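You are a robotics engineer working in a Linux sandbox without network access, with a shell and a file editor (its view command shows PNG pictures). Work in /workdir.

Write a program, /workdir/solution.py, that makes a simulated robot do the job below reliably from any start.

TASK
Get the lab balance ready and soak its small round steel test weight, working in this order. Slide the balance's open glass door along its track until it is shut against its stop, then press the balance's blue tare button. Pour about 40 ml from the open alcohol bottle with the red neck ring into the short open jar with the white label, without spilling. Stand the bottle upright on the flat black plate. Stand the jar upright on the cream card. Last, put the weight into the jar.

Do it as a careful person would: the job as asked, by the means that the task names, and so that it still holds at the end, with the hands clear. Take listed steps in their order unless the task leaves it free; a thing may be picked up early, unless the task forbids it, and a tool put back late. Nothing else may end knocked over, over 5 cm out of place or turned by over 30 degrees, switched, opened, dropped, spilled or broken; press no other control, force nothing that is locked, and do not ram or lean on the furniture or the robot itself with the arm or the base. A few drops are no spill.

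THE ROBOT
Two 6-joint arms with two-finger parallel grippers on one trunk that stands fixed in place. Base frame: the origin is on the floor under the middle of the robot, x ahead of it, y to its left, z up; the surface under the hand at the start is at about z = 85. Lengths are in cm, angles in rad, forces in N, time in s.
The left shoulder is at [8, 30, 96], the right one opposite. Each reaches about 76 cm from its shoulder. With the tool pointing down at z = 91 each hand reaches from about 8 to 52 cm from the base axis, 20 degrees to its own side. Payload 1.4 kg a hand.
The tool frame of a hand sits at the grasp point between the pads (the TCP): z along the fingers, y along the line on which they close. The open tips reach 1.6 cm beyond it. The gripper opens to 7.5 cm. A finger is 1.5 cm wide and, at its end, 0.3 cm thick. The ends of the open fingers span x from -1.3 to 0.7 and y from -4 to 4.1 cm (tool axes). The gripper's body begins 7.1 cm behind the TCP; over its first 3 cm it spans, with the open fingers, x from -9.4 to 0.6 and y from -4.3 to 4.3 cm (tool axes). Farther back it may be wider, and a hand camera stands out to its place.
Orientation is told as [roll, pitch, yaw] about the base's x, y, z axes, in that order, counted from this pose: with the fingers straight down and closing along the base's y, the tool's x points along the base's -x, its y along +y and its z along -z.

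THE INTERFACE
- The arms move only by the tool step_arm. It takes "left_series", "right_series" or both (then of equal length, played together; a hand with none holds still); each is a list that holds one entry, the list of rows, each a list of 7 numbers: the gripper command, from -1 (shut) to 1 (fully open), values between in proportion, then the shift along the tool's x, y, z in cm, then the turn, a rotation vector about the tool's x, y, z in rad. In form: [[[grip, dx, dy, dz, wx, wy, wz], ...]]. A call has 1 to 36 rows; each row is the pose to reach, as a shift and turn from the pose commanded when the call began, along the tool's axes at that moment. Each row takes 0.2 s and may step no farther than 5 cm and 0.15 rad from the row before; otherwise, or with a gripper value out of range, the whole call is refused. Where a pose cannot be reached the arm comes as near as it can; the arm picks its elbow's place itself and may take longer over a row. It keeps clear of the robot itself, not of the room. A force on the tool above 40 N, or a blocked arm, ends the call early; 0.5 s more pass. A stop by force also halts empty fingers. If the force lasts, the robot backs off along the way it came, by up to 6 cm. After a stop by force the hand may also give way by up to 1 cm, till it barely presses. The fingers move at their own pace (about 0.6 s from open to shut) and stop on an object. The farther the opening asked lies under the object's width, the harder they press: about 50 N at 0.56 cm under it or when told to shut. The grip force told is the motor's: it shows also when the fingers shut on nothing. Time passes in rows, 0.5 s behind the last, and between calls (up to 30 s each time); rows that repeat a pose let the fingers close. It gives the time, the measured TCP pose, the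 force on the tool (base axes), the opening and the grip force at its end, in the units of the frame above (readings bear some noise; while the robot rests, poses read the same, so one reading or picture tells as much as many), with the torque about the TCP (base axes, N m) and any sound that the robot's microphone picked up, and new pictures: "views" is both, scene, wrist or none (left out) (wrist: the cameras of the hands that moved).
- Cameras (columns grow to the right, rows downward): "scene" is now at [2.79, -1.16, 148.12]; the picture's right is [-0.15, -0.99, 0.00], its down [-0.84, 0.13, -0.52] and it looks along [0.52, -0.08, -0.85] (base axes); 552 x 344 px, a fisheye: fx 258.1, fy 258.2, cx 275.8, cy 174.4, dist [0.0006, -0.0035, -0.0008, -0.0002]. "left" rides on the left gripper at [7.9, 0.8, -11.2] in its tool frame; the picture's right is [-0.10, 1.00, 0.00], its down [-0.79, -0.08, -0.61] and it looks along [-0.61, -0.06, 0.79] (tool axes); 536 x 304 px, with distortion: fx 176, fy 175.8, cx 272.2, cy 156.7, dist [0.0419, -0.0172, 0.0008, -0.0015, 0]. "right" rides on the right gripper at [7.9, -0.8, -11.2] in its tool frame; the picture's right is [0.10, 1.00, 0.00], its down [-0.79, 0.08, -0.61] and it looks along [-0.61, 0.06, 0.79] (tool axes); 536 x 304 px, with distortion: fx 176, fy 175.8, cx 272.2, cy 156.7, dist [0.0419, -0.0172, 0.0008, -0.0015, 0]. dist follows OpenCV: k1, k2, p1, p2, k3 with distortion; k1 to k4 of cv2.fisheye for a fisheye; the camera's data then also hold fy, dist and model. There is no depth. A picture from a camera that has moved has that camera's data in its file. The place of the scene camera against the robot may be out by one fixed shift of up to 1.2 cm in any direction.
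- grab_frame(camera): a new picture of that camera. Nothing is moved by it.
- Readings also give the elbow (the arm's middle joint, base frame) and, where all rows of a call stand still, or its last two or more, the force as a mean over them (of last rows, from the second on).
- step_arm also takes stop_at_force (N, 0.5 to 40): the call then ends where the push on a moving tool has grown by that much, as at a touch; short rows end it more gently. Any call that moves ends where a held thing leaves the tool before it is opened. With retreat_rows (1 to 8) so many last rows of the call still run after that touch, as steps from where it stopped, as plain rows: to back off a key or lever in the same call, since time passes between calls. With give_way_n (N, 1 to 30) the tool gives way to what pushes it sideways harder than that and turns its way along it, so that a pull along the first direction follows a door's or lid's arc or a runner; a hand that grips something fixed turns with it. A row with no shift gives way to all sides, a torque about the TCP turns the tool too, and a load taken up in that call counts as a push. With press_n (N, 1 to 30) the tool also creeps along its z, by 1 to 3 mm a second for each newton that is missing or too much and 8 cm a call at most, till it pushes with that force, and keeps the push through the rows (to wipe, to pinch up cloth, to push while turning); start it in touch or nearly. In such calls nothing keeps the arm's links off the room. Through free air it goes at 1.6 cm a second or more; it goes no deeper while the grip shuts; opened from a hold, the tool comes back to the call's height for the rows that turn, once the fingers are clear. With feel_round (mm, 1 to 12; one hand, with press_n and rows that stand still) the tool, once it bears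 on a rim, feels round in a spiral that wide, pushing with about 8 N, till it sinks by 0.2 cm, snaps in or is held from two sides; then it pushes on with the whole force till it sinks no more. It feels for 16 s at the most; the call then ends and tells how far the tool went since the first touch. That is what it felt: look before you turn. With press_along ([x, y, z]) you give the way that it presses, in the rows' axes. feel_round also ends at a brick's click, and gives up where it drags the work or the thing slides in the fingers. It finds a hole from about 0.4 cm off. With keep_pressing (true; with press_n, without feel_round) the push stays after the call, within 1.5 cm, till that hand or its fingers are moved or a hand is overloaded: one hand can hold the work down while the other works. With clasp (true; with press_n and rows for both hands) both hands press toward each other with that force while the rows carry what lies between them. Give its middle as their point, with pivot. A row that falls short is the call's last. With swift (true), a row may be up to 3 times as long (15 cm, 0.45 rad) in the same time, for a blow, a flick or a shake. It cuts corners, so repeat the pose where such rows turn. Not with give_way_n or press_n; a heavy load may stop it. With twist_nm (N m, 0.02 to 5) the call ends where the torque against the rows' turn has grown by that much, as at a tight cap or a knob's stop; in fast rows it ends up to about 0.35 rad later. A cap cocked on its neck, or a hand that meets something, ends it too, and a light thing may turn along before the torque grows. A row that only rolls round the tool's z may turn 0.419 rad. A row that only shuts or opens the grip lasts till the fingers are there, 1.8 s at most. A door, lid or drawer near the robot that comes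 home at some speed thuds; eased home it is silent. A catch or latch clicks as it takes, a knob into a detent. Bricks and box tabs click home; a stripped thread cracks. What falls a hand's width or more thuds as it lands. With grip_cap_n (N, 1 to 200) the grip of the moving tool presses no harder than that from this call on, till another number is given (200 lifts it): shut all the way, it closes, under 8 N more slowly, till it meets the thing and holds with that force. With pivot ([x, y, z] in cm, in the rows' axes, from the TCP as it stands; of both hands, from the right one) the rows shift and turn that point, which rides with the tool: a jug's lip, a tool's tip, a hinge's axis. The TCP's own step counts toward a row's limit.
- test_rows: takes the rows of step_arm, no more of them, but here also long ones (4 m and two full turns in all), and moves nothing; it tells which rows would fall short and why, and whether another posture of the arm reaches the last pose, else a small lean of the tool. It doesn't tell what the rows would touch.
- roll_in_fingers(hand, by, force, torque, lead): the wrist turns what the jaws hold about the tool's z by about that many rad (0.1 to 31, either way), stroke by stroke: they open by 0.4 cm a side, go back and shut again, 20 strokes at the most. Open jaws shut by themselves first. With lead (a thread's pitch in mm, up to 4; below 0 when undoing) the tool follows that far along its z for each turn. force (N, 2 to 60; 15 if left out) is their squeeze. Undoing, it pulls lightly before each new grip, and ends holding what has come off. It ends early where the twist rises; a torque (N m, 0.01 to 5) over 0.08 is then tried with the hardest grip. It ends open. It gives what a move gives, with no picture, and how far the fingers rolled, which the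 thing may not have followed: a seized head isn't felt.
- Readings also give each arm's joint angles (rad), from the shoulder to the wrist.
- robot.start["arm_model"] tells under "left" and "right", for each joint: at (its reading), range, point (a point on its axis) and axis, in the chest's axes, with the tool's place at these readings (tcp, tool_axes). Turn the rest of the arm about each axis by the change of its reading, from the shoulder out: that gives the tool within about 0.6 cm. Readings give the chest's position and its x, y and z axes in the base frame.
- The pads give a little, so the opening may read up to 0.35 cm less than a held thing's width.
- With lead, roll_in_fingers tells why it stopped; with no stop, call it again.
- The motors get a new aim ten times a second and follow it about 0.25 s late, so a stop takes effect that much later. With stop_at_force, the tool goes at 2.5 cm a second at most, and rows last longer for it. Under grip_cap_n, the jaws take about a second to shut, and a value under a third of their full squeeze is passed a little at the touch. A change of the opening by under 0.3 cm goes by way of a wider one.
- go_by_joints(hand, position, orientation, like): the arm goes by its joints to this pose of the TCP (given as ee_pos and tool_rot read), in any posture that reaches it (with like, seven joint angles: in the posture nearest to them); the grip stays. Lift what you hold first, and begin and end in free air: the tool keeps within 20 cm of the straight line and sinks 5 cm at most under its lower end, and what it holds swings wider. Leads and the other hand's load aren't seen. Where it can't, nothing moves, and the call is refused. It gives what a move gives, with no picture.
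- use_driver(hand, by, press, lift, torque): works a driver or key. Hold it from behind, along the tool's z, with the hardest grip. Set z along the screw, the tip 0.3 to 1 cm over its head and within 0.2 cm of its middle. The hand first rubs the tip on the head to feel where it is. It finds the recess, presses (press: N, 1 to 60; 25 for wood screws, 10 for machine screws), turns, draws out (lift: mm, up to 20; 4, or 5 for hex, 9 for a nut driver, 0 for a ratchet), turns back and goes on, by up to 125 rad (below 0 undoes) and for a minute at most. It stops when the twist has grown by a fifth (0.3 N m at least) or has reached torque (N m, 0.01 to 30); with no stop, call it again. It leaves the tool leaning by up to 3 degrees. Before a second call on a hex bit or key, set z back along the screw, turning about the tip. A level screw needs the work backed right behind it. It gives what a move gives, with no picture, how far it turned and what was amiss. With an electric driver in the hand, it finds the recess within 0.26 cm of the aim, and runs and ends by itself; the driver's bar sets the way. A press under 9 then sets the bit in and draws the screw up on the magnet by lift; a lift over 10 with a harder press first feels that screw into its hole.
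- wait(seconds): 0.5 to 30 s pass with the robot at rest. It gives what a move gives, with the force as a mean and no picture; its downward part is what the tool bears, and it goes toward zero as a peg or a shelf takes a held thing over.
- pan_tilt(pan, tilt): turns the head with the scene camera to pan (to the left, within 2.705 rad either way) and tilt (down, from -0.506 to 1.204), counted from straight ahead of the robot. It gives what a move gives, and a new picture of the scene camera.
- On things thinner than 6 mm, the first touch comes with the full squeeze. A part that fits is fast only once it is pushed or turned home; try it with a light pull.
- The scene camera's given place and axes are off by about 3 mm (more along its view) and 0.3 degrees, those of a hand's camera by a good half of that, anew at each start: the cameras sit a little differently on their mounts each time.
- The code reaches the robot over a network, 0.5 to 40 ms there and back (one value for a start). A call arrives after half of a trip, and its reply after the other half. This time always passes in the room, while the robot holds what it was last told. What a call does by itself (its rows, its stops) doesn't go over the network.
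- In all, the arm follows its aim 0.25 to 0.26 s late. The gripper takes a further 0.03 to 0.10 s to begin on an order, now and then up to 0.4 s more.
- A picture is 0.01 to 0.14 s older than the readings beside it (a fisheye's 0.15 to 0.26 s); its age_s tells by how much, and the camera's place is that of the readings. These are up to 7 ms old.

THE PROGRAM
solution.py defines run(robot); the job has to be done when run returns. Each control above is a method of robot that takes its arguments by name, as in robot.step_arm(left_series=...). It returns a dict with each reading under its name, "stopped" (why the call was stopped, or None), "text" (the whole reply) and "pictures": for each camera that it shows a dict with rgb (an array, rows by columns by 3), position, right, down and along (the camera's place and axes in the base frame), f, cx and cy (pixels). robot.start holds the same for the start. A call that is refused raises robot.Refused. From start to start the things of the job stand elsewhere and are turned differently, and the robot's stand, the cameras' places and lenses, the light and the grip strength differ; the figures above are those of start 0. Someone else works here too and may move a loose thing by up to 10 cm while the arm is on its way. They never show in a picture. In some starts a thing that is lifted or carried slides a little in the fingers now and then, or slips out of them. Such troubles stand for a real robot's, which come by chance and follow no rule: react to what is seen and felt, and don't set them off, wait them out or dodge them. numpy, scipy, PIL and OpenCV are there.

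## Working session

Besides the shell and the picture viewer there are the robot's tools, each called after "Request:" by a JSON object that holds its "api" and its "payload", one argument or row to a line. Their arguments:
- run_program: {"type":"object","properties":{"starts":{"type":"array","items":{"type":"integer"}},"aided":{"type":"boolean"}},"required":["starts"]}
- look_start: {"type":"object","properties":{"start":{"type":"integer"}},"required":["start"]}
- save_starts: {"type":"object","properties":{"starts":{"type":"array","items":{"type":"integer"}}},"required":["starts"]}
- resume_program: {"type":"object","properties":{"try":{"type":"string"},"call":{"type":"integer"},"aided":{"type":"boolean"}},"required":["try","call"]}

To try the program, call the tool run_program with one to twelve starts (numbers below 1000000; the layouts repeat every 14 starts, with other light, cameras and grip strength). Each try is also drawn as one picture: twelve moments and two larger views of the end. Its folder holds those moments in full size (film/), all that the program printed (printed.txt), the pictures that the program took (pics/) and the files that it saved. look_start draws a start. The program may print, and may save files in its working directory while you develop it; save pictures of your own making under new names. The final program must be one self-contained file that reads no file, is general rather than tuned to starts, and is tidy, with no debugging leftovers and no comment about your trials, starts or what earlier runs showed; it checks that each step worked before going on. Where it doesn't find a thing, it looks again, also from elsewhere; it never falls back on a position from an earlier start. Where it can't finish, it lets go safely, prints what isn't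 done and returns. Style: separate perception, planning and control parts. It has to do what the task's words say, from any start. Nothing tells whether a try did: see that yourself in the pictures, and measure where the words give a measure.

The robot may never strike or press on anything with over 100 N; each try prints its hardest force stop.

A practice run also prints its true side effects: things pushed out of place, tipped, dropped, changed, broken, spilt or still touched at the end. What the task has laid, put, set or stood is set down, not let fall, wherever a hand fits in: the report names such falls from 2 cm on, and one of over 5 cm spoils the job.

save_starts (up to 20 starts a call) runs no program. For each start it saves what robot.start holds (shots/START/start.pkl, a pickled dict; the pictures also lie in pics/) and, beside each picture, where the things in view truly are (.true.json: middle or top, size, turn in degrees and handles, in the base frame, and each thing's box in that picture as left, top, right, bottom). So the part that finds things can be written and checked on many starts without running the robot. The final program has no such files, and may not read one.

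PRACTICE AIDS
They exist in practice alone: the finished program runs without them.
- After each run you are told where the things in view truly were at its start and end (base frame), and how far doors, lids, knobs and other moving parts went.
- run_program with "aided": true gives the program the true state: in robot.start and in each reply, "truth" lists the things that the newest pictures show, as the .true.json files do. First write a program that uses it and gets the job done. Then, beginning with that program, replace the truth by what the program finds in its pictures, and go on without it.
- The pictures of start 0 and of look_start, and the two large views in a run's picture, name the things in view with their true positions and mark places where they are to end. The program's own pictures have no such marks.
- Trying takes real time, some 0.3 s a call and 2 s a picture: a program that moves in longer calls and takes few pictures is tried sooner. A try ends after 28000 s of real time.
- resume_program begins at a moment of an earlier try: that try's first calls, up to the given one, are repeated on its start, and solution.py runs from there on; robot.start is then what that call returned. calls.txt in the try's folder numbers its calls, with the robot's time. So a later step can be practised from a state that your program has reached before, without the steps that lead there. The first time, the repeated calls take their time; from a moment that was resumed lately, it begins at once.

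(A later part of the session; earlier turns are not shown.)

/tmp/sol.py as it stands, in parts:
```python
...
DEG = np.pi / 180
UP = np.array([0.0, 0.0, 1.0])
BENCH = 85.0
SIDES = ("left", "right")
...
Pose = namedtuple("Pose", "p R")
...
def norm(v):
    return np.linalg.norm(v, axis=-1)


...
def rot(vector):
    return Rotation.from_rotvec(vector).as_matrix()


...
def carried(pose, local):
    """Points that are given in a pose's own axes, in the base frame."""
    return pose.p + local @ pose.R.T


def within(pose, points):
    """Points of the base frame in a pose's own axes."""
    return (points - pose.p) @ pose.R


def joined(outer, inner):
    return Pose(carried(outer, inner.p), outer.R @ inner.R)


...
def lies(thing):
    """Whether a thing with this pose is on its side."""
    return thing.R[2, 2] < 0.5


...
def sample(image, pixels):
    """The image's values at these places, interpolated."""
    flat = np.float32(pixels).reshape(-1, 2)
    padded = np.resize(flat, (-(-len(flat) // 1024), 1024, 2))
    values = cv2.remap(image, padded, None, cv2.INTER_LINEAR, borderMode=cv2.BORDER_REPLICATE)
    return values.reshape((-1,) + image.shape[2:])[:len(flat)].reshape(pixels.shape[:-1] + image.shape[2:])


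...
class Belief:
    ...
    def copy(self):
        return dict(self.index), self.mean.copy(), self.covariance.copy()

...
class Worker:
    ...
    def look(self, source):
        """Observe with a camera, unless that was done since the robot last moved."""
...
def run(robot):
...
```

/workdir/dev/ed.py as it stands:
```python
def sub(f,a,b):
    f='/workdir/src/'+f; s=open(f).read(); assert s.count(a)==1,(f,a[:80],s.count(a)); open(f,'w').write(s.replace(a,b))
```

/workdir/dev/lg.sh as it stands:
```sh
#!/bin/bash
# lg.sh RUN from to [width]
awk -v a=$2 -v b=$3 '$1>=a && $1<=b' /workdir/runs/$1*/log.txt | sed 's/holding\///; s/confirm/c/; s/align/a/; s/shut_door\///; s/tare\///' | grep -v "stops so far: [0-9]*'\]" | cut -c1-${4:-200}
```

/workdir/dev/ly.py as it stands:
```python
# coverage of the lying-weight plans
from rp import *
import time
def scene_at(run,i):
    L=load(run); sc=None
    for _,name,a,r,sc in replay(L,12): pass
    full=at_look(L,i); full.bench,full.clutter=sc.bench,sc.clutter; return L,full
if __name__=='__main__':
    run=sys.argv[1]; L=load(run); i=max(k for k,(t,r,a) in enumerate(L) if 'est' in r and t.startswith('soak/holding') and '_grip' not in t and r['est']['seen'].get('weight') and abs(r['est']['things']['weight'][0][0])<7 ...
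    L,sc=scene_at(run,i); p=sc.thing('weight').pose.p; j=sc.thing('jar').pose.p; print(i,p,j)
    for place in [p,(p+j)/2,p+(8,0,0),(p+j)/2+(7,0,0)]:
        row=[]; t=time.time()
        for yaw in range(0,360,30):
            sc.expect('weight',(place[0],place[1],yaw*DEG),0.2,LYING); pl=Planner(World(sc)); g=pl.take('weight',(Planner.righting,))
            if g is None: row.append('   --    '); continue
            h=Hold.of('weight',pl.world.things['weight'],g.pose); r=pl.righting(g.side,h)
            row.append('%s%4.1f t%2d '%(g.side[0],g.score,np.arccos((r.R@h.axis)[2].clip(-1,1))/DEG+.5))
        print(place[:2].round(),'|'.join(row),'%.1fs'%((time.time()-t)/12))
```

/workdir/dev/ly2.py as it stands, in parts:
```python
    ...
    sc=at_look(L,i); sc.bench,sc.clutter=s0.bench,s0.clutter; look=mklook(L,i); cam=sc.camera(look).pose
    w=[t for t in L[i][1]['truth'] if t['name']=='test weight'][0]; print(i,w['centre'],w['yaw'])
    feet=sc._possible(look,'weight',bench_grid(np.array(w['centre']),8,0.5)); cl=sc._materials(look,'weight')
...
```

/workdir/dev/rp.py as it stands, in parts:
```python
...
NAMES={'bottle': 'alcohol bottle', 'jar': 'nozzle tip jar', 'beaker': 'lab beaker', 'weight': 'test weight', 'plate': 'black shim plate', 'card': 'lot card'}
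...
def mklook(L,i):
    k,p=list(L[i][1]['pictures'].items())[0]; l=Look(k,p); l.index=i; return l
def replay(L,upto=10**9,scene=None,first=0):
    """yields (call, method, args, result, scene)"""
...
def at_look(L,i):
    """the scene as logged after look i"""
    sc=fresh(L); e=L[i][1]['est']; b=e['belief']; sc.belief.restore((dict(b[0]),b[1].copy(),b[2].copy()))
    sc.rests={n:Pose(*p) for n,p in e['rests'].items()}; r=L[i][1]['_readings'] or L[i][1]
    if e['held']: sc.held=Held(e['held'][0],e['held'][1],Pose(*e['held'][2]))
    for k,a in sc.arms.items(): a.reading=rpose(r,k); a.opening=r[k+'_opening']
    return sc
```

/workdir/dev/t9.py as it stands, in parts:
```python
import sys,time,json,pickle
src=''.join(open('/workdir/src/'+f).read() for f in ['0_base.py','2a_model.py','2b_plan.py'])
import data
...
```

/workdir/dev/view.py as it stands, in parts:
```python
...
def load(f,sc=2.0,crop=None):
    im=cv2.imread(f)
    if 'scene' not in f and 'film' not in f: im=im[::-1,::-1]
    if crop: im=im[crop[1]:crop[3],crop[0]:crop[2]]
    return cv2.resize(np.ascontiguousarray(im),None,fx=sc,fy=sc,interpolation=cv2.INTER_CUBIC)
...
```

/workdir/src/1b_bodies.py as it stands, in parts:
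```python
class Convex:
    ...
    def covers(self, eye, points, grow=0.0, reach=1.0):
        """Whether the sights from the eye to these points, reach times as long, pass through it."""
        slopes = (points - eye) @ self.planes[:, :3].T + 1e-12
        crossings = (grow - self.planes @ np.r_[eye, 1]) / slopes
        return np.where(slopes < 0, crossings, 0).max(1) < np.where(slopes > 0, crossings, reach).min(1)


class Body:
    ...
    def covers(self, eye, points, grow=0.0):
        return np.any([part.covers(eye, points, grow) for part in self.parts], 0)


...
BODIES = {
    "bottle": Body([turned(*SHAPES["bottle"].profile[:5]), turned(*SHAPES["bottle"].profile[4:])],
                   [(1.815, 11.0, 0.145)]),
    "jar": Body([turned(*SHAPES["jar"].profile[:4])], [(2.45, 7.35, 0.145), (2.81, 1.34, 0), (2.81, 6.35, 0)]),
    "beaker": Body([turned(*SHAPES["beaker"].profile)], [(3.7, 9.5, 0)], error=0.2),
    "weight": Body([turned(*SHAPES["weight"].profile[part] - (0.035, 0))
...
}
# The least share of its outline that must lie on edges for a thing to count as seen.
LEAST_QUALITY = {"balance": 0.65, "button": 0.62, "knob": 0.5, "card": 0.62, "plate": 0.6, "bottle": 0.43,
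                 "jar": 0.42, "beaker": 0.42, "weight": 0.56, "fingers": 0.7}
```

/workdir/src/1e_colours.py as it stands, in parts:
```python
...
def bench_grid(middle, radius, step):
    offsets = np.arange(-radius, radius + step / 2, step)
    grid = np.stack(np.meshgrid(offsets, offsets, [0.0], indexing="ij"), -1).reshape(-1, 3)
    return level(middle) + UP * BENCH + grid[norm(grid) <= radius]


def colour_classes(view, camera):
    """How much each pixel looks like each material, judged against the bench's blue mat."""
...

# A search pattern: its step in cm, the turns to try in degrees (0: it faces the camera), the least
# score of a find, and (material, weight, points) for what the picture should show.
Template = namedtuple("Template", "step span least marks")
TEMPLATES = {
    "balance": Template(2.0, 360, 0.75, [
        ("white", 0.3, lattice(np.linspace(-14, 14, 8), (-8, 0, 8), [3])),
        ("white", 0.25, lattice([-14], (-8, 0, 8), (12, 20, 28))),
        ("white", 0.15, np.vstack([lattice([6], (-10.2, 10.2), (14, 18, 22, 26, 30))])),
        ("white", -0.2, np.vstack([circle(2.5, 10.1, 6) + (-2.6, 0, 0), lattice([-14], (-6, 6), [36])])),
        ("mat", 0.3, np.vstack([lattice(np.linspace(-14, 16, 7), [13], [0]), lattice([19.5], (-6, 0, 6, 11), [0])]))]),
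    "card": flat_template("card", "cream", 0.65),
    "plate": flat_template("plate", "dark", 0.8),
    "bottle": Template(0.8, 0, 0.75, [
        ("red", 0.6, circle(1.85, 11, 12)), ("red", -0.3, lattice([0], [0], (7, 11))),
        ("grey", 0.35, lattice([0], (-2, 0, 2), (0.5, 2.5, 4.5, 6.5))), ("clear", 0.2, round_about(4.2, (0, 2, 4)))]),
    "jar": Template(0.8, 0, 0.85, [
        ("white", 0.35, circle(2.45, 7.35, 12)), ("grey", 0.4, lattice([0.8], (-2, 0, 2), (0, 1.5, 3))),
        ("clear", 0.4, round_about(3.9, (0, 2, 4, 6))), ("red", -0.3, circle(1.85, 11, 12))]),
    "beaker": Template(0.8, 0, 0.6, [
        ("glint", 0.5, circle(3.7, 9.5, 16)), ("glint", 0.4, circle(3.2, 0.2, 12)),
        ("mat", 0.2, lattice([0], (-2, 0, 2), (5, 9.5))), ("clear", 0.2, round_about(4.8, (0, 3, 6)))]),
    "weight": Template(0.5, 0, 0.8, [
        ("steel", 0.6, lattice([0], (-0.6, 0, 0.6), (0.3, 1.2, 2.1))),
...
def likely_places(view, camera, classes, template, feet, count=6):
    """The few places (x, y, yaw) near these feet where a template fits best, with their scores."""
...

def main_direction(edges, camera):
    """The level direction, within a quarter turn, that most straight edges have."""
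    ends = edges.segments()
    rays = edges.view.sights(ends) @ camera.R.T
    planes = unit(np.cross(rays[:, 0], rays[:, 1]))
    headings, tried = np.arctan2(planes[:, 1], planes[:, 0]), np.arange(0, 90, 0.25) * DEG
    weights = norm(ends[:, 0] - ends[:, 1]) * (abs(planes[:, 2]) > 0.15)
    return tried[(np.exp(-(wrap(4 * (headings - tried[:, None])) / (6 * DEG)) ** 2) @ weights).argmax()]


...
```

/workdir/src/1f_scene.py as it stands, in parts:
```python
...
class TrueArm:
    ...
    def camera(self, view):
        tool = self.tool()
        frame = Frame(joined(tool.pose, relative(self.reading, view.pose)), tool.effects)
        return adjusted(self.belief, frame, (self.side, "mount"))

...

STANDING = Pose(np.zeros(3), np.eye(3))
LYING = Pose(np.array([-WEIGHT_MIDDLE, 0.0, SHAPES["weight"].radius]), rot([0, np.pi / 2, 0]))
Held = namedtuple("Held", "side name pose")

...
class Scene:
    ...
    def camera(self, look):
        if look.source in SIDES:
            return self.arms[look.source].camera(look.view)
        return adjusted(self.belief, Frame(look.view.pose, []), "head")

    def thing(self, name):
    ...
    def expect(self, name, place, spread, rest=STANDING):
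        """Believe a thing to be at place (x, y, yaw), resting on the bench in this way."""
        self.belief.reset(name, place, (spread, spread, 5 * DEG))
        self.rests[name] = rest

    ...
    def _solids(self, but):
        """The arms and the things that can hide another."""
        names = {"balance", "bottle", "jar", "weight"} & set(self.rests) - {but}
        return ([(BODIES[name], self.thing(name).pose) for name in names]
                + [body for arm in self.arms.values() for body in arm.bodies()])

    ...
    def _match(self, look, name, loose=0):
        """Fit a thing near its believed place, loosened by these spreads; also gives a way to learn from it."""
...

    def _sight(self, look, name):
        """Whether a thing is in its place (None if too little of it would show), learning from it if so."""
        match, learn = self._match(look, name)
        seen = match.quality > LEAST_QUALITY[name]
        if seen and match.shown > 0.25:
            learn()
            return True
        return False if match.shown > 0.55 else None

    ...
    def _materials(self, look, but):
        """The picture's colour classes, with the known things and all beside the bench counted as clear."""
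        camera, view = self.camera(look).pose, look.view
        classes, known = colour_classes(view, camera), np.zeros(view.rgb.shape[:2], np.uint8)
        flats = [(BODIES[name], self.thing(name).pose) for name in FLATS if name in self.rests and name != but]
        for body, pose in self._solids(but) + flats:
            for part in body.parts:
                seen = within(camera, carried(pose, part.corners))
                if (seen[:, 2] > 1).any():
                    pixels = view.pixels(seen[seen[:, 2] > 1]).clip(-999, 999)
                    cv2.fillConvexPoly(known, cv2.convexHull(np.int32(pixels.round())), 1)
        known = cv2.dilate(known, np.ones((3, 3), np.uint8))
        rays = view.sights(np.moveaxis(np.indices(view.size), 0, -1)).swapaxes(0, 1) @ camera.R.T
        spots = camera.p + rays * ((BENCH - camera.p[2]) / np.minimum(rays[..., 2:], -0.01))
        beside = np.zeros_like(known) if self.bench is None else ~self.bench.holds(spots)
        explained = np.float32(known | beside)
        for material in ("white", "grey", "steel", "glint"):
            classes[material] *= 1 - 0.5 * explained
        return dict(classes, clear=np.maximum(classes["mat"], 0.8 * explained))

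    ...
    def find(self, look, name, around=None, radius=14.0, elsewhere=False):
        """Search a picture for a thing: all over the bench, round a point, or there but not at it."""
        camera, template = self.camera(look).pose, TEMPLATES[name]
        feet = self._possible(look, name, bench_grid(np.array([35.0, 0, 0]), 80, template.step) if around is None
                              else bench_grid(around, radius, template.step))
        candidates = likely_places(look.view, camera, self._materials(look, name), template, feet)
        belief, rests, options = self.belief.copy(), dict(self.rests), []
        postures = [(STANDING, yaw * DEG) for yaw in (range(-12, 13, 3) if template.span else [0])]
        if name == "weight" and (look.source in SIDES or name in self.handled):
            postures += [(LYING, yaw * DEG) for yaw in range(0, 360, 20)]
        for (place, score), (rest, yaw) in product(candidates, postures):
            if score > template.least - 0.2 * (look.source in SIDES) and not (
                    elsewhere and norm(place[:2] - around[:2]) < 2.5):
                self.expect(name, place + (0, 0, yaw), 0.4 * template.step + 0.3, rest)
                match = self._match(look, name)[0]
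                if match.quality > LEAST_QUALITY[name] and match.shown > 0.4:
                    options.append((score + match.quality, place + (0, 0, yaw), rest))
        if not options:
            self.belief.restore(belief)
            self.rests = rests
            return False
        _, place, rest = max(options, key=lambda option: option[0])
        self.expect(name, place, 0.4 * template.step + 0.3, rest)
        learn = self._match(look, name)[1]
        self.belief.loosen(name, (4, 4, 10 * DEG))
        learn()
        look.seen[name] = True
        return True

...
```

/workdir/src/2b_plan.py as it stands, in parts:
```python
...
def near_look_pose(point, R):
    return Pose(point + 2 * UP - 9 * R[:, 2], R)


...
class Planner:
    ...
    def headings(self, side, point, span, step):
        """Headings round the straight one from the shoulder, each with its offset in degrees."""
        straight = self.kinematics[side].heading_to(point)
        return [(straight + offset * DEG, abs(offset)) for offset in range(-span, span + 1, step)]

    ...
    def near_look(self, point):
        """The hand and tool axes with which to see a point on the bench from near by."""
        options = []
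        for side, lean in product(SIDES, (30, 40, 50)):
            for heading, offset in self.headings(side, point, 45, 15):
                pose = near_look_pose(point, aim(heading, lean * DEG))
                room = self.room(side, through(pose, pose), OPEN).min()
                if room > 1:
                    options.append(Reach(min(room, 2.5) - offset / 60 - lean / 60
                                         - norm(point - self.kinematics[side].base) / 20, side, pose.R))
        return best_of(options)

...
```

View /tmp/v.png

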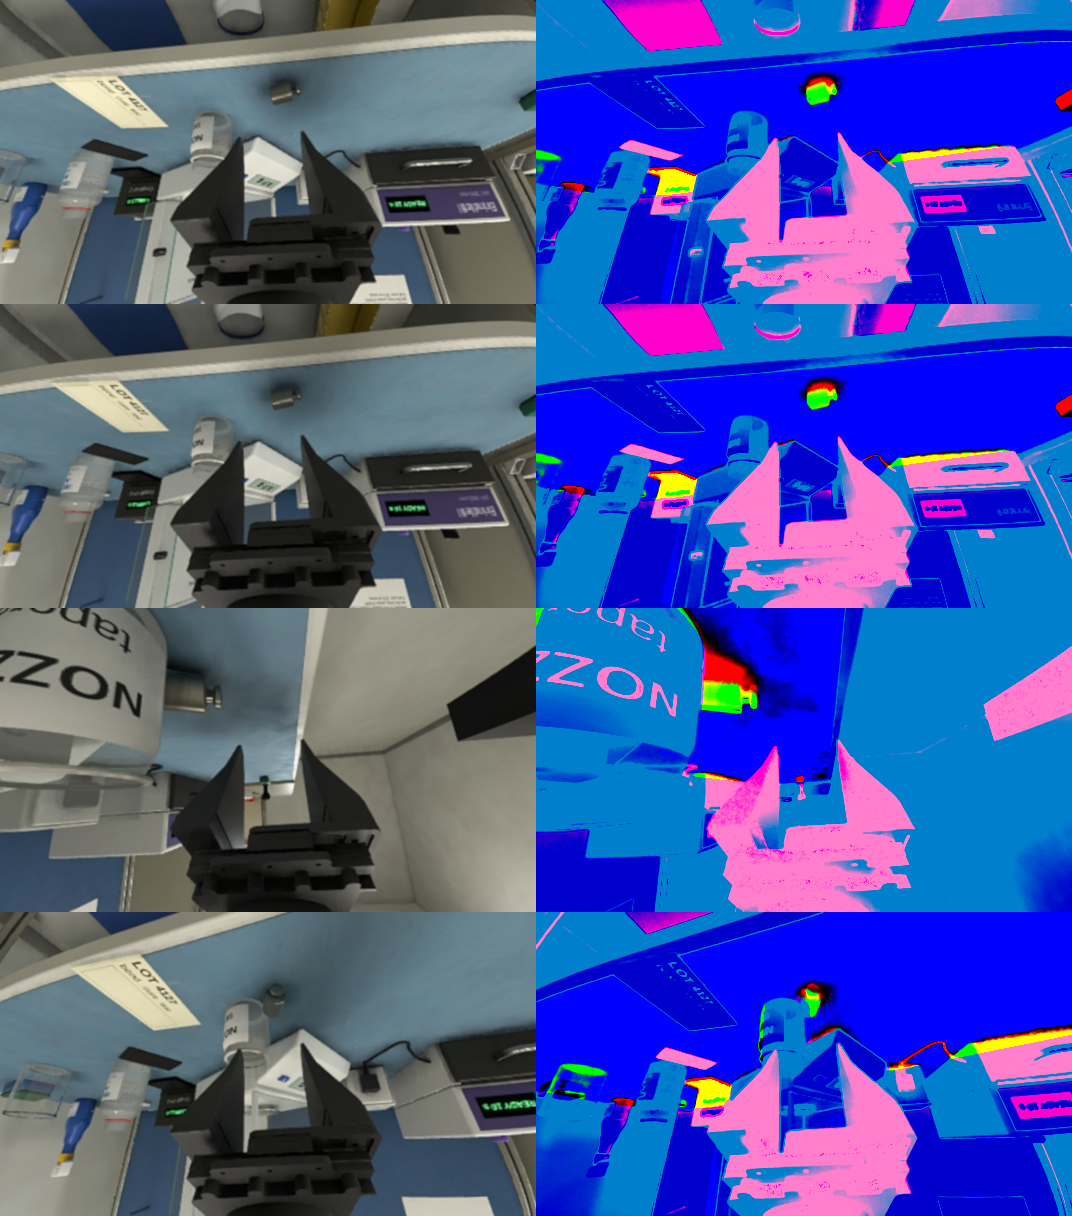

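```bash
cd /workdir/dev && python3 - <<'E'
from ed import sub
sub('1e_colours.py','''def main_direction(''','''def silhouette(view, camera, body, pose):
    """Which pixels of a picture a body covers."""
    mask = np.zeros(view.rgb.shape[:2], np.uint8)
    for part in body.parts:
        seen = within(camera, carried(pose, part.corners))
        if (seen[:, 2] > 1).any():
            pixels = view.pixels(seen[seen[:, 2] > 1]).clip(-999, 999)
            cv2.fillConvexPoly(mask, cv2.convexHull(np.int32((16 * pixels).round())), 1, shift=4)
    return mask


def weight_posture(view, camera, classes, place):
    """The place (x, y, yaw) near this one, and the rest, at which the weight covers most steel and least mat."""
    evidence = np.float32(classes["grey"] - 0.6 * classes["clear"] - 0.4 * classes["mat"])
    foot, options = np.r_[place[:2], BENCH], []
    feet = bench_grid(foot, 1.5, 0.2)
    shifts = view.pixels(within(camera, feet + UP)) - view.pixels(within(camera, foot + UP))
    for rest, yaw in [(STANDING, 0.0)] + [(LYING, yaw * DEG) for yaw in range(0, 360, 10)]:
        pixels = np.argwhere(silhouette(view, camera, BODIES["weight"], joined(Pose(foot, rot(UP * yaw)), rest)))
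        if len(pixels):
            scores = sample(evidence, pixels[:, ::-1] + shifts[:, None]).sum(1)
            options.append((scores.max(), np.r_[feet[scores.argmax(), :2], yaw], rest))
    return max(options, key=lambda option: option[0])[1:] if options else (place, STANDING)


def main_direction(''')
s=open('/workdir/src/1f_scene.py').read()
i=s.index('STANDING = Pose('); j=s.index('Held = namedtuple')
consts=s[i:j]; s=s[:i]+s[j:]
open('/workdir/src/1f_scene.py','w').write(s)
sub('1b_bodies.py','''# The least share of its outline''','''# How a thing rests on the bench: its pose against the spot where it is.
'''+consts+'''# The least share of its outline''')
sub('1b_bodies.py','''"weight": 0.56, "fingers": 0.7}''','''"weight": 0.56, "lying weight": 0.4, "fingers": 0.7}''')
sub('1f_scene.py','''        classes, known = colour_classes(view, camera), np.zeros(view.rgb.shape[:2], np.uint8)
''','''        classes = colour_classes(view, camera)
''')
sub('1f_scene.py','''        for body, pose in self._solids(but) + flats:
            for part in body.parts:
                seen = within(camera, carried(pose, part.corners))
                if (seen[:, 2] > 1).any():
                    pixels = view.pixels(seen[seen[:, 2] > 1]).clip(-999, 999)
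                    cv2.fillConvexPoly(known, cv2.convexHull(np.int32(pixels.round())), 1)
''','''        known = np.max([silhouette(view, camera, body, pose) for body, pose in self._solids(but) + flats], 0)
''')
sub('1f_scene.py','''    def _sight(self, look, name):
        """Whether a thing is in its place (None if too little of it would show), learning from it if so."""
        match, learn = self._match(look, name)
        seen = match.quality > LEAST_QUALITY[name]
        if seen and match.shown > 0.25:
''','''    def _fits(self, name, match):
        return match.quality > LEAST_QUALITY["lying weight" if name == "weight" and lies(match.pose) else name]

    def _sight(self, look, name):
        """Whether a thing is in its place (None if too little of it would show), learning from it if so."""
        match, learn = self._match(look, name)
        if self._fits(name, match) and match.shown > 0.25:
''')
s=open('/workdir/src/1f_scene.py').read()
a=s.index('        candidates = likely_places('); b=s.index('        if not options:\n            self.belief.restore')
s=s[:a]+'''        classes, belief, rests, options = self._materials(look, name), self.belief.copy(), dict(self.rests), []
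        for spot, score in likely_places(look.view, camera, classes, template, feet):
            if score < template.least[look.source in SIDES] or (elsewhere and norm(spot[:2] - around[:2]) < 2.5):
                continue
            if name == "weight" and (look.source in SIDES or name in self.handled):
                postures = [weight_posture(look.view, camera, classes, spot)]
            else:
                postures = [(spot + (0, 0, yaw * DEG), STANDING) for yaw in (range(-12, 13, 3) if template.span else [0])]
            for place, rest in postures:
                self.expect(name, place, 0.4 * template.step + 0.3, rest)
                match = self._match(look, name)[0]
                if self._fits(name, match) and match.shown > 0.4:
                    options.append((score + match.quality, place, rest))
'''+s[b:]
open('/workdir/src/1f_scene.py','w').write(s)
sub('1e_colours.py','''the least
# score of a find, and''','''the least
# scores of a find by the head and by a hand, and''')
sub('1e_colours.py','Template(2.0, 360, 0.75,','Template(2.0, 360, (0.75, 0.55),')
sub('1e_colours.py','"cream", 0.65)','"cream", (0.65, 0.45))')
sub('1e_colours.py','"dark", 0.8)','"dark", (0.8, 0.6))')
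sub('1e_colours.py','Template(0.8, 0, 0.75,','Template(0.8, 0, (0.75, 0.55),')
sub('1e_colours.py','Template(0.8, 0, 0.85,','Template(0.8, 0, (0.85, 0.65),')
sub('1e_colours.py','Template(0.8, 0, 0.6,','Template(0.8, 0, (0.6, 0.4),')
sub('1e_colours.py','Template(0.5, 0, 0.8,','Template(0.5, 0, (0.8, 0.72),')
E
export MALLOC_TRIM_THRESHOLD_=1000000000 MALLOC_MMAP_THRESHOLD_=1000000000; cat > ly3.py <<'E'
from ly import *
def test(run,idx=None):
    L=load(run)
    for _,name,a,r,s0 in replay(L,9): pass
    for i in idx or [k for k,(t,r,a) in enumerate(L) if 'est' in r and t.startswith('soak/holding') and not r['est']['held']][::2]:
        sc=at_look(L,i); sc.bench,sc.clutter=s0.bench,s0.clutter; look=mklook(L,i); sc.handled.add('weight')
        w=[t for t in L[i][1]['truth'] if t['name']=='test weight']
        if not w: continue
        w=w[0]; t=time.time(); cam=sc.camera(look).pose
        s=likely_places(look.view,cam,sc._materials(look,'weight'),TEMPLATES['weight'],bench_grid(np.array(w['centre']),3,.5),1)
        r=sc.find(look,'weight',np.array(w['centre']),8.); th=sc.thing('weight').pose
        print(run[4:],i,look.source[0],'tilt',w['tilt'],'yaw',(w['yaw']+90)%180,'->',r,'lies' if lies(th) else 'stands','%.0f'%(sc.belief['weight'][2]/DEG),(carried(th,UP*1.8)-w['centre'])[:2].round(1),'s %.2f q %.2f'%(s[0][1] if s else 0,sc._match(look,'weight')[0].quality),'%.1fs'%(time.time()-t),flush=True)
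if __name__=='__main__':
    for a in sys.argv[1:]:
        run,*idx=a.split(','); test(run,list(map(int,idx)))
E
(python3 ly3.py 018_start9,34,38,40,43 014_start11,199 014_start11 014_start3 > /tmp/a.txt 2>&1 & python3 ly3.py 013_start5 013_start7 013_start6 > /tmp/b.txt 2>&1; wait); cat /tmp/a.txt /tmp/b.txt
```

```text
start9 34 l tilt 90 yaw 103.0 -> False lies 83 [-0.1  0. ] s 1.05 q 0.38 0.5s
start9 38 l tilt 90 yaw 103.0 -> True lies 101 [-0.1 -0.1] s 1.04 q 0.51 0.5s
start9 40 l tilt 90 yaw 157.0 -> True lies 155 [-0.6  0.3] s 0.86 q 0.75 0.7s
start9 43 l tilt 90 yaw 157.0 -> True lies 136 [-0.5 -0.4] s 0.92 q 0.62 0.6s
start11 199 s tilt 90 yaw 124.0 -> True lies 127 [-0.4 -0.5] s 0.96 q 0.66 0.5s
start11 179 l tilt 0 yaw 141.0 -> True lies 185 [-0.1 -0. ] s 1.00 q 0.66 0.8s
start11 186 l tilt 0 yaw 141.0 -> False stands -0 [-0.1 -0. ] s 0.17 q 0.77 0.4s
start11 199 s tilt 90 yaw 124.0 -> True lies 127 [-0.4 -0.5] s 0.96 q 0.66 0.5s
start3 160 s tilt 0 yaw 166.0 -> True lies 42 [0.4 0.2] s 0.81 q 0.88 0.5s
start3 165 l tilt 0 yaw 166.0 -> True stands -3 [-0.  -0.1] s 0.98 q 0.91 1.1s
start3 169 l tilt 0 yaw 166.0 -> True stands 2 [ 0.  -0.1] s 1.10 q 0.88 0.9s
start5 157 s tilt 0 yaw 154.0 -> False stands -1 [-0.  -0.2] s 0.44 q 0.00 0.3s
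start5 162 l tilt 0 yaw 154.0 -> True lies 11 [0.5 0. ] s 0.95 q 0.70 0.9s
start5 168 l tilt 0 yaw 154.0 -> True stands -2 [ 0.  -0.2] s 1.02 q 0.80 0.8s
start7 166 s tilt 0 yaw 15.0 -> False stands -1 [-0.2 -0. ] s 0.67 q 0.00 0.2s
start7 171 l tilt 0 yaw 15.0 -> True lies 351 [ 4.7 -0.2] s 0.71 q 0.41 0.6s
start7 174 l tilt 0 yaw 15.0 -> True stands -0 [-0.2  0.1] s 0.75 q 0.88 0.8s
start7 181 l tilt 0 yaw 15.0 -> False stands -4 [-0.1  0. ] s 0.61 q 0.69 0.6s
start7 187 l tilt 0 yaw 15.0 -> False stands -6 [-0.1  0. ] s 0.64 q 0.76 0.7s
start6 156 s tilt 0 yaw 48.0 -> True lies 208 [-0.3 -0.1] s 1.03 q 0.73 0.4s
start6 161 l tilt 0 yaw 48.0 -> True lies 180 [-0.2  0.2] s 0.81 q 0.77 0.7s
start6 167 l tilt 0 yaw 48.0 -> True stands 1 [0.1 0.3] s 0.90 q 0.92 0.6s
start6 173 l tilt 0 yaw 48.0 -> True stands 1 [0.1 0.3] s 0.87 q 0.84 0.6s
```

```bash
cd /workdir/dev && python3 - <<'E'
from ed import sub
import re
s=open('/workdir/src/1e_colours.py').read()
s=re.sub(r'\((0\.\d+), 0\.\d+\)(,|\))(?= ?\[|,\n)',lambda m:m.group(1)+m.group(2),s)
s=s.replace('''the least
# scores of a find by the head and by a hand, and''','''the least
# score of a find, and''')
open('/workdir/src/1e_colours.py','w').write(s)
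sub('1e_colours.py','''def weight_posture(view, camera, classes, place):
    """The place (x, y, yaw) near this one, and the rest, at which the weight covers most steel and least mat."""
''','''def lying_place(view, camera, classes, place):
    """The place (x, y, yaw) near this one at which the lying weight would cover most steel and least mat."""
''')
sub('1e_colours.py','''    foot, options = np.r_[place[:2], BENCH], []
''','''    foot, options = np.r_[place[:2], BENCH], [(0, place)]
''')
sub('1e_colours.py','''    for rest, yaw in [(STANDING, 0.0)] + [(LYING, yaw * DEG) for yaw in range(0, 360, 10)]:
        pixels = np.argwhere(silhouette(view, camera, BODIES["weight"], joined(Pose(foot, rot(UP * yaw)), rest)))
''','''    for yaw in np.arange(0, 360, 10) * DEG:
        pixels = np.argwhere(silhouette(view, camera, BODIES["weight"], joined(Pose(foot, rot(UP * yaw)), LYING)))
''')
sub('1e_colours.py','''np.r_[feet[scores.argmax(), :2], yaw], rest))
    return max(options, key=lambda option: option[0])[1:] if options else (place, STANDING)
''','''np.r_[feet[scores.argmax(), :2], yaw]))
    return max(options, key=lambda option: option[0])[1]
''')
sub('1f_scene.py','''            if score < template.least[look.source in SIDES] or (elsewhere and norm(spot[:2] - around[:2]) < 2.5):
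                continue
            if name == "weight" and (look.source in SIDES or name in self.handled):
                postures = [weight_posture(look.view, camera, classes, spot)]
            else:
                postures = [(spot + (0, 0, yaw * DEG), STANDING) for yaw in (range(-12, 13, 3) if template.span else [0])]
''','''            if score < template.least - 0.2 * by_hand or (elsewhere and norm(spot[:2] - around[:2]) < 2.5):
                continue
            postures = [(spot + (0, 0, yaw * DEG), STANDING) for yaw in (range(-12, 13, 3) if template.span else [0])]
            if name == "weight" and score > template.least and (by_hand or name in self.handled):
                postures.append((lying_place(look.view, camera, classes, spot), LYING))
''')
sub('1f_scene.py','camera, template = self.camera(look).pose, TEMPLATES[name]','camera, template, by_hand = self.camera(look).pose, TEMPLATES[name], look.source in SIDES')
sub('1b_bodies.py','"lying weight": 0.4','"lying weight": 0.33')
sub('2b_plan.py','point + 2 * UP - 9 * R[:, 2]','point + 2 * UP - 7 * R[:, 2]')
sub('2b_plan.py','''product(SIDES, (30, 40, 50)):
            for heading, offset in self.headings(side, point, 45, 15):''','''product(SIDES, (40, 50, 58)):
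            for heading, offset in self.headings(side, point, 45, 15):''')
E
grep -n "Template(\|flat_template(" ../src/1e_colours.py | cut -c1-90; export MALLOC_TRIM_THRESHOLD_=1000000000 MALLOC_MMAP_THRESHOLD_=1000000000; (python3 ly3.py 018_start9,34,38,40,43 014_start11 014_start3 > /tmp/a.txt 2>&1 & python3 ly3.py 013_start5 013_start7 013_start6 > /tmp/b.txt 2>&1; wait); cat /tmp/a.txt /tmp/b.txt; cd ..; ./build.sh dev dev/x_topple.py
```

```text
43:def flat_template(name, material, least):
48:    return Template(1.5, 180, least, [(material, 0.7, inside), (material, -0.6, outside
55:    "balance": Template(2.0, 360, 0.75, [
61:    "card": flat_template("card", "cream", 0.65),
62:    "plate": flat_template("plate", "dark", 0.8),
63:    "bottle": Template(0.8, 0, 0.75, [
66:    "jar": Template(0.8, 0, 0.85, [
69:    "beaker": Template(0.8, 0, 0.6, [
72:    "weight": Template(0.5, 0, 0.8, [
start9 34 l tilt 90 yaw 103.0 -> True lies 106 [-0.1 -0.2] s 1.05 q 0.53 0.7s
start9 38 l tilt 90 yaw 103.0 -> True lies 101 [-0.1 -0.1] s 1.04 q 0.51 0.7s
start9 40 l tilt 90 yaw 157.0 -> True lies 155 [-0.6  0.3] s 0.86 q 0.75 0.8s
start9 43 l tilt 90 yaw 157.0 -> True lies 136 [-0.5 -0.4] s 0.92 q 0.62 0.7s
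start11 179 l tilt 0 yaw 141.0 -> True stands 1 [-0. -0.] s 1.00 q 0.86 0.8s
start11 186 l tilt 0 yaw 141.0 -> False stands -0 [-0.1 -0. ] s 0.17 q 0.77 0.4s
start11 199 s tilt 90 yaw 124.0 -> True lies 127 [-0.4 -0.5] s 0.96 q 0.66 0.6s
start3 160 s tilt 0 yaw 166.0 -> True lies 42 [0.4 0.2] s 0.81 q 0.88 0.6s
start3 165 l tilt 0 yaw 166.0 -> True stands -2 [ 0.  -0.1] s 0.98 q 0.91 1.1s
start3 169 l tilt 0 yaw 166.0 -> True stands 1 [ 0.  -0.1] s 1.10 q 0.88 1.1s
start5 157 s tilt 0 yaw 154.0 -> False stands -1 [-0.  -0.2] s 0.44 q 0.00 0.3s
start5 162 l tilt 0 yaw 154.0 -> True stands 2 [-0.1 -0.1] s 0.95 q 0.86 1.0s
start5 168 l tilt 0 yaw 154.0 -> True stands -2 [-0.  -0.2] s 1.02 q 0.80 1.0s
start7 166 s tilt 0 yaw 15.0 -> False stands -1 [-0.2 -0. ] s 0.67 q 0.00 0.3s
start7 171 l tilt 0 yaw 15.0 -> True stands -1 [ 0. -0.] s 0.71 q 0.78 0.8s
start7 174 l tilt 0 yaw 15.0 -> True stands -0 [-0.1  0.1] s 0.75 q 0.82 0.8s
start7 181 l tilt 0 yaw 15.0 -> True stands 3 [-0.1  0. ] s 0.61 q 0.73 0.8s
start7 187 l tilt 0 yaw 15.0 -> True stands 2 [-0.1  0.1] s 0.64 q 0.72 0.6s
start6 156 s tilt 0 yaw 48.0 -> True lies 208 [-0.3 -0.1] s 1.03 q 0.73 0.7s
start6 161 l tilt 0 yaw 48.0 -> True stands -1 [0.1 0.3] s 0.81 q 0.96 0.8s
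start6 167 l tilt 0 yaw 48.0 -> True stands 0 [0.1 0.3] s 0.90 q 0.90 0.8s
start6 173 l tilt 0 yaw 48.0 -> True stands 1 [0.2 0.3] s 0.87 q 0.84 0.8s
2396 solution.py
```

Request:
{"api": "run_program", "payload": {
  "starts": [3,11],
  "aided": true
}}

```text
start 3: the program ran to its end; ended at 422 s after 232 calls; force stops 0; side effects: none; picture: runs/019_start3/film.png
truly, at the start (base frame, cm): lab balance side door middle [70.1, 0.9, 104.2], slid to 10.8 (shut 0.0, open 10.8); alcohol bottle middle [48.9, -6.6, 91.4], turned 63.0 degrees; nozzle tip jar middle [45.5, 17.4, 89.4], turned -99.0 degrees; black shim plate middle [45.4, -20.8, 85.1], turned -138.0 degrees; lot card middle [45.1, 5.7, 85.0], turned 50.0 degrees; test weight middle [43.7, 37.2, 86.8], turned -104.0 degrees; lab beaker middle [56.0, -25.0, 89.7], turned -90.0 degrees; nozzle tip middle [50.0, -43.0, 86.5], turned -90.0 degrees; nozzle tip middle [50.0, -46.0, 86.5], turned -90.0 degrees; sponge middle [61.0, -41.0, 86.6]; curing box cord middle [70.8, 44.4, 85.8]; lid middle [75.0, -25.0, 85.8], turned -90.0 degrees; curing box plug middle [75.8, 40.0, 90.2], turned -90.0 degrees; balance pan middle [73.6, 15.2, 94.3], turned -150.0 degrees; lab balance middle [72.3, 17.5, 100.5], turned -150.0 degrees; degreaser spray bottle middle [77.0, -47.0, 96.2], turned 110.0 degrees
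truly, at the end (base frame, cm): lab balance side door middle [70.1, 0.9, 104.2], slid to 10.8 (shut 0.0, open 10.8); lab balance tare button middle [62.4, 22.6, 91.1], slid to -0.0 (shut 0.0, open 0.2); alcohol bottle middle [48.9, -6.6, 91.4], turned 63.0 degrees; nozzle tip jar middle [45.5, 17.5, 89.4], turned -99.0 degrees; black shim plate middle [45.4, -20.8, 85.1], turned -138.0 degrees; lot card middle [45.1, 5.7, 85.0], turned 50.0 degrees; test weight middle [45.6, 17.4, 87.2], turned 82.0 degrees; nozzle tip middle [50.0, -46.0, 86.5], turned -90.0 degrees; nozzle tip middle [50.0, -43.0, 86.5], turned -90.0 degrees; nozzle tip middle [50.0, -40.0, 86.5], turned -90.0 degrees; nozzle tip middle [50.0, -37.0, 86.5], turned -90.0 degrees; pre-inked stamp middle [50.0, 70.0, 88.7], turned -90.0 degrees
truly, parts that move: lab balance side door slides from 0 (shut) to 108 (open) mm: 108 at the start, 108 to 108 on the way, 108 at the end; white print button slides from 0 (shut) to 4 (open) mm: -0 at the start, -0 to -0 on the way, -0 at the end; lab balance tare button slides from 0 (shut) to 2 (open) mm: -0 at the start, -0 to -0 on the way, -0 at the end; purple start button slides from 0 (shut) to 4 (open) mm: -0 at the start, -0 to -0 on the way, -0 at the end; curing box drawer slides from 0 (shut) to 160 (open) mm: 0 at the start, 0 to 0 on the way, 0 at the end; printer power switch turns from 0 (shut) to 90 (open) degrees: 90 at the start, 90 to 90 on the way, 90 at the end
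topple toward 91
recovered
 36   INSPECT True [46.39 31.26 94.34] [([46.3, 31.9, 86.2], -175.0, 90)]
 57   INSPECT False [46.43 29.9   1.44] [([46.3, 30.2, 86.8], 123.0, 0)]
topple toward 60
 76   find weight scene True [45.65 28.54 85.  ] [46.61 30.43 85.  ] 0.0 [0.83 1.  ]
recovered
 79   find weight left True [46.61 30.43 85.  ] [45.91 29.47 86.2 ] 1.2 [0.81 1.  ]
 79   INSPECT True [46.81 30.67 53.14] [([47.0, 31.2, 86.2], 144.0, 90)]
106   INSPECT False [44.79 26.26 -1.7 ] [([44.5, 26.5, 86.8], 84.0, 0)]
topple toward -141
122   find weight scene True [48.73 30.13 85.  ] [46.09 27.84 86.2 ] 1.2 [0.8 1. ]
recovered
125   find weight left True [46.17 27.84 86.2 ] [48.72 29.6  86.2 ] 1.2 [0.73 1.  ]
125   INSPECT True [ 47.5   28.73 215.45] [([47.1, 28.9, 86.2], -56.0, 90)]
149   INSPECT False [45.79 30.03 -0.75] [([45.6, 30.4, 86.8], 69.0, 0)]
topple toward 180
168   find weight scene True [47.37 29.79 85.  ] [46.25 29.72 86.2 ] 1.2 [0.85 1.  ]
recovered
171   INSPECT True [ 44.86  29.86 179.66] [([44.5, 30.2, 86.2], 89.0, 90)]
197   INSPECT False [46.36 30.2  -0.99] [([46.2, 30.6, 86.8], 100.0, 0)]
calls 232 pics 77 cpu 98

start 11: the program ran to its end; ended at 473 s after 256 calls; force stops 0; side effects: none; picture: runs/019_start11/film.png
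truly, at the start (base frame, cm): lab balance side door middle [75.1, 5.9, 104.2], slid to 10.8 (shut 0.0, open 10.8); alcohol bottle middle [66.1, -10.3, 91.4], turned 131.0 degrees; nozzle tip jar middle [51.0, 25.3, 89.4], turned 151.0 degrees; black shim plate middle [49.0, -12.5, 85.1], turned -36.0 degrees; lot card middle [52.2, 9.5, 85.0], turned 175.0 degrees; test weight middle [50.8, 46.0, 86.8], turned 51.0 degrees; nozzle tip middle [55.0, -32.0, 86.5], turned -90.0 degrees; nozzle tip middle [55.0, -35.0, 86.5], turned -90.0 degrees; nozzle tip middle [55.0, -38.0, 86.5], turned -90.0 degrees; nozzle tip middle [55.0, -41.0, 86.5], turned -90.0 degrees; lab beaker middle [61.0, -20.0, 89.7], turned -90.0 degrees; sponge middle [66.0, -36.0, 86.6]; lid middle [80.0, -20.0, 85.8], turned -90.0 degrees; degreaser spray bottle middle [82.0, -42.0, 96.2], turned 110.0 degrees
truly, at the end (base frame, cm): lab balance side door middle [75.1, 5.9, 104.2], slid to 10.8 (shut 0.0, open 10.8); alcohol bottle middle [66.1, -10.3, 91.4], turned 131.0 degrees; nozzle tip jar middle [51.0, 25.3, 89.4], turned 151.0 degrees; black shim plate middle [49.0, -12.5, 85.1], turned -36.0 degrees; lot card middle [52.2, 9.5, 85.0], turned 175.0 degrees; test weight middle [49.7, 35.6, 86.8], turned -107.0 degrees; nozzle tip middle [55.0, -41.0, 86.5], turned -90.0 degrees; nozzle tip middle [55.0, -38.0, 86.5], turned -90.0 degrees; nozzle tip middle [55.0, -35.0, 86.5], turned -90.0 degrees; nozzle tip middle [55.0, -32.0, 86.5], turned -90.0 degrees
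truly, parts that move: lab balance side door slides from 0 (shut) to 108 (open) mm: 108 at the start, 108 to 108 on the way, 108 at the end; lab balance tare button slides from 0 (shut) to 2 (open) mm: -0 at the start, -0 to -0 on the way, -0 at the end; purple start button slides from 0 (shut) to 4 (open) mm: -0 at the start, -0 to -0 on the way, -0 at the end; curing box drawer slides from 0 (shut) to 160 (open) mm: 0 at the start, 0 to 0 on the way, 0 at the end; curing time dial turns from 0 (shut) to 180 (open) degrees: 0 at the start, 0 to 0 on the way, 0 at the end
topple toward 95
recovered
 39   INSPECT True [50.09 34.36 98.34] [([50.2, 34.8, 86.2], 10.0, 90)]
 60   INSPECT False [50.29 35.84 -0.73] [([50.1, 36.0, 86.8], -71.0, 0)]
topple toward 68
 81   find weight scene True [49.51 34.55 85.  ] [50.82 36.97 85.  ] 0.0 [0.8 1. ]
recovered
 86   find weight scene True [50.82 36.97 85.  ] [52.04 38.2  86.2 ] 1.2 [0.82 1.  ]
 88   find weight left True [51.71 37.92 86.2 ] [50.06 36.02 86.2 ] 1.2 [0.82 1.  ]
 88   INSPECT True [51.01 37.18 50.92] [([51.0, 37.5, 86.2], -38.0, 90)]
124   INSPECT True [ 52.95  35.6  110.03] [([52.7, 35.9, 86.2], 22.0, 90)]
148   INSPECT False [50.44 37.1   0.24] [([50.1, 37.2, 86.8], -156.0, 0)]
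topple toward -121
169   find weight scene True [50.96 38.14 85.  ] [49.51 34.65 86.2 ] 1.2 [0.78 1.  ]
recovered
172   find weight left True [49.75 35.14 86.2 ] [51.1  37.14 86.2 ] 1.2 [0.45 1.  ]
172   INSPECT True [ 50.21  35.94 233.41] [([49.8, 35.9, 86.2], 161.0, 90)]
196   INSPECT False [50.   38.22  1.28] [([49.7, 38.4, 86.8], -163.0, 0)]
topple toward 186
214   find weight scene True [54.38 35.32 85.  ] [53.3  35.98 86.2 ] 1.2 [0.77 1.  ]
recovered
217   INSPECT True [ 52.05  35.35 187.6 ] [([51.4, 35.5, 86.2], 98.0, 90)]
237   INSPECT False [50.24 35.76 -0.9 ] [([50.0, 35.9, 86.8], -114.0, 0)]
254 !! stand_down/withdraw/travel stopped in row 1 (left hand): the held thing left the tool; the commanded pose is now the measured one ['stopped in row 1 (left hand): the held thing left the tool; t
Traceback (most recent call last):
  File "solution.py", line 2391, in run
    _run(robot)
    ~~~~^^^^^^^
  File "solution.py", line 2290, in run
    job.soak()
    ~~~~~~~~^^
  File "solution.py", line 2208, in soak
    arm = self.holding("weight", Planner.dipping)
  File "solution.py", line 1986, in holding
    self._grip(arm, name, grasp)
    ~~~~~~~~~~^^^^^^^^^^^^^^^^^^
  File "solution.py", line 2012, in _grip
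    self.look(arm.side)
    ~~~~~~~~~^^^^^^^^^^
  File "solution.py", line 1827, in look
    self.newest = {key: self.picture(source)}
                        ~~~~~~~~~~~~^^^^^^^^
  File "solution.py", line 1820, in picture
    self.check_hold()
    ~~~~~~~~~~~~~~~^^
  File "solution.py", line 1817, in check_hold
    raise Dropped(f"the {held.name} slipped out of the fingers")
<run_path>.Dropped: the weight slipped out of the fingers

calls 256 pics 84 cpu 113
```

```bash
cd /workdir/dev && cat > tr.py <<'E'
# tr.py RUN from to thing : trace with truth
from rp import *
L=load(sys.argv[1]); nm=NAMES[sys.argv[4]]
for i in range(int(sys.argv[2]),min(len(L),int(sys.argv[3])+1)):
    t,r,a=L[i]; w={x['name']:x for x in r.get('truth',[])}.get(nm); s=[k for k in SIDES if k+'_series' in a['args']]
    print(i,t[-28:],a['tool'][:4],r.get('time',''),*([r[s[0]+'_ee_pos'],r[s[0]+'_opening'],r[s[0]+'_grip_force']] if s else []),w and (w['centre'],w['tilt']))
E
python3 tr.py 019_start11 246 256 weight; ./lg.sh 019_start11 244 254 160; python3 tr.py 019_start3 44 56 weight;  ./lg.sh 019_start3 44 56 160
```

```text
246 oak/holding/_grip:2006/align step 457.6 [49.63, 35.91, 89.56] 5.0 0.0 ([50.0, 35.9, 86.8], 0)
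247 ing/_grip:2006/align/confirm grab  ([50.0, 35.9, 86.8], 0)
248 oak/holding/_grip:2006/align step 459.9 [49.42, 35.91, 89.47] 5.0 0.0 ([50.0, 35.9, 86.8], 0)
249 oak/holding/_grip:2006/align step 461.2 [49.82, 36.05, 89.77] 5.0 0.0 ([50.0, 35.9, 86.8], 0)
250 oak/holding/_grip:2006/align step 462.6 [49.78, 35.84, 89.77] 5.0 0.0 ([50.0, 35.9, 86.8], 0)
251 ing/_grip:2006/align/confirm grab  ([50.0, 35.9, 86.8], 0)
252 soak/holding/_grip:2007 step 465.4 [49.78, 35.75, 89.74] 1.38 54.0 ([50.0, 35.8, 86.8], 0)
253 soak/holding/_grip:2011 step 467.4 [49.87, 35.78, 92.18] 0.0 40.3 ([49.7, 35.6, 86.8], 0)
254 stand_down/withdraw/travel step 468.4 [49.87, 35.81, 92.22] 0.0 39.7 ([49.7, 35.6, 86.8], 0)
255 stand_down/withdraw/travel wait 469.5 ([49.7, 35.6, 86.8], 0)
256 stand_down/withdraw/travel step 473.1 [17.49, 51.69, 101.12] 0.0 39.8 ([49.7, 35.6, 86.8], 0)
247 soak/_grip:2006/a/c L fin+98 wei+84 jar+55 car+97 bal?86 | d 0.04 0.0 | car[ 0.2 -0.2] jar[ 0.1 -0.1] wei[ 0.3 -0.2]
251 soak/_grip:2006/a/c L fin+96 wei+83 jar+55 car+97 bal?88 | d 0.03 0.0 | car[ 0.2 -0.2] jar[ 0.1 -0.1] wei[ 0.3 -0.2]
251   a True [ 0.03 -0.04  0.04] [-0.26 -0.08 -0.09]
254 !! stand_down/withdraw/travel stopped in row 1 (left hand): the held thing left the tool; the commanded pose is now the measured one ['stopped in row 1 (lef
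44 holding/_grip:2011 step 85.1 [45.73, 31.81, 88.18] 2.32 56.0 ([46.3, 31.9, 87.9], 90)
45 holding/_grip:2012 grab  ([46.3, 31.9, 87.9], 90)
46 ght/put_back/withdraw/travel step 90.1 [46.07, 31.14, 89.15] 2.32 56.0 ([46.4, 31.1, 88.6], 54)
47 ght/put_back/withdraw/travel step 94.1 [46.0, 30.41, 89.91] 2.32 55.8 ([46.3, 30.0, 89.0], 7)
48 put_back/set_down:2021/align step 95.7 [45.91, 30.43, 88.49] 2.32 55.8 ([46.3, 30.0, 87.7], 7)
49 put_back/set_down:2021/align step 97.0 [45.9, 30.25, 88.28] 2.32 56.5 ([46.2, 30.0, 87.4], 7)
50 put_back/set_down:2021/align grab  ([46.2, 30.0, 87.4], 7)
51 right/put_back/set_down:2023 step 99.9 [46.01, 30.45, 87.68] 2.32 56.4 ([46.4, 30.1, 86.9], 6)
52 right/put_back/set_down:2024 grab  ([46.4, 30.1, 86.9], 6)
53 right/put_back/set_down:2028 step 102.0 [46.02, 30.48, 87.7] 2.32 55.4 ([46.4, 30.1, 86.9], 6)
54 right/put_back/set_down:2029 step 103.5 [46.02, 30.54, 87.7] 5.03 0.0 ([46.3, 30.2, 86.8], 0)
55 right/put_back/set_down:2030 step 105.7 [43.22, 32.32, 90.74] 5.03 0.1 ([46.3, 30.2, 86.8], 0)
56 olding/inspect_weight/travel step 107.8 [41.7, 30.12, 92.83] 5.03 0.0 ([46.3, 30.2, 86.8], 0)
 45 _grip:2012 L wei+68 bal?98 but?71 | d 0.00 0.0 | tilt 90.3 z 3.07 true 90 err [-0.02 -0.42  0.16] | 
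 50 _right/put_back/set_down:2021/a L wei+67 jar+48 car+89 bal?79 bot+74 pla+89 | d 0.06 0.1 | tilt 7.0 z 0.71 true 7 err [ 0.25 -0.43  0.1 ] | car[ 0.1 -0.3] p
 50   a True [ 0.03 -0.11 -0.13] [-0.01 -0.05 -0.39]
 52 _right/put_back/set_down:2024 L wei+76 jar+53 car+87 bal?85 bot+74 pla+87 | d 0.03 0.1 | tilt 6.7 z 0.11 true 6 err [ 0.18 -0.32 -0.  ] | car[ 0.1 -0.3] pla
```

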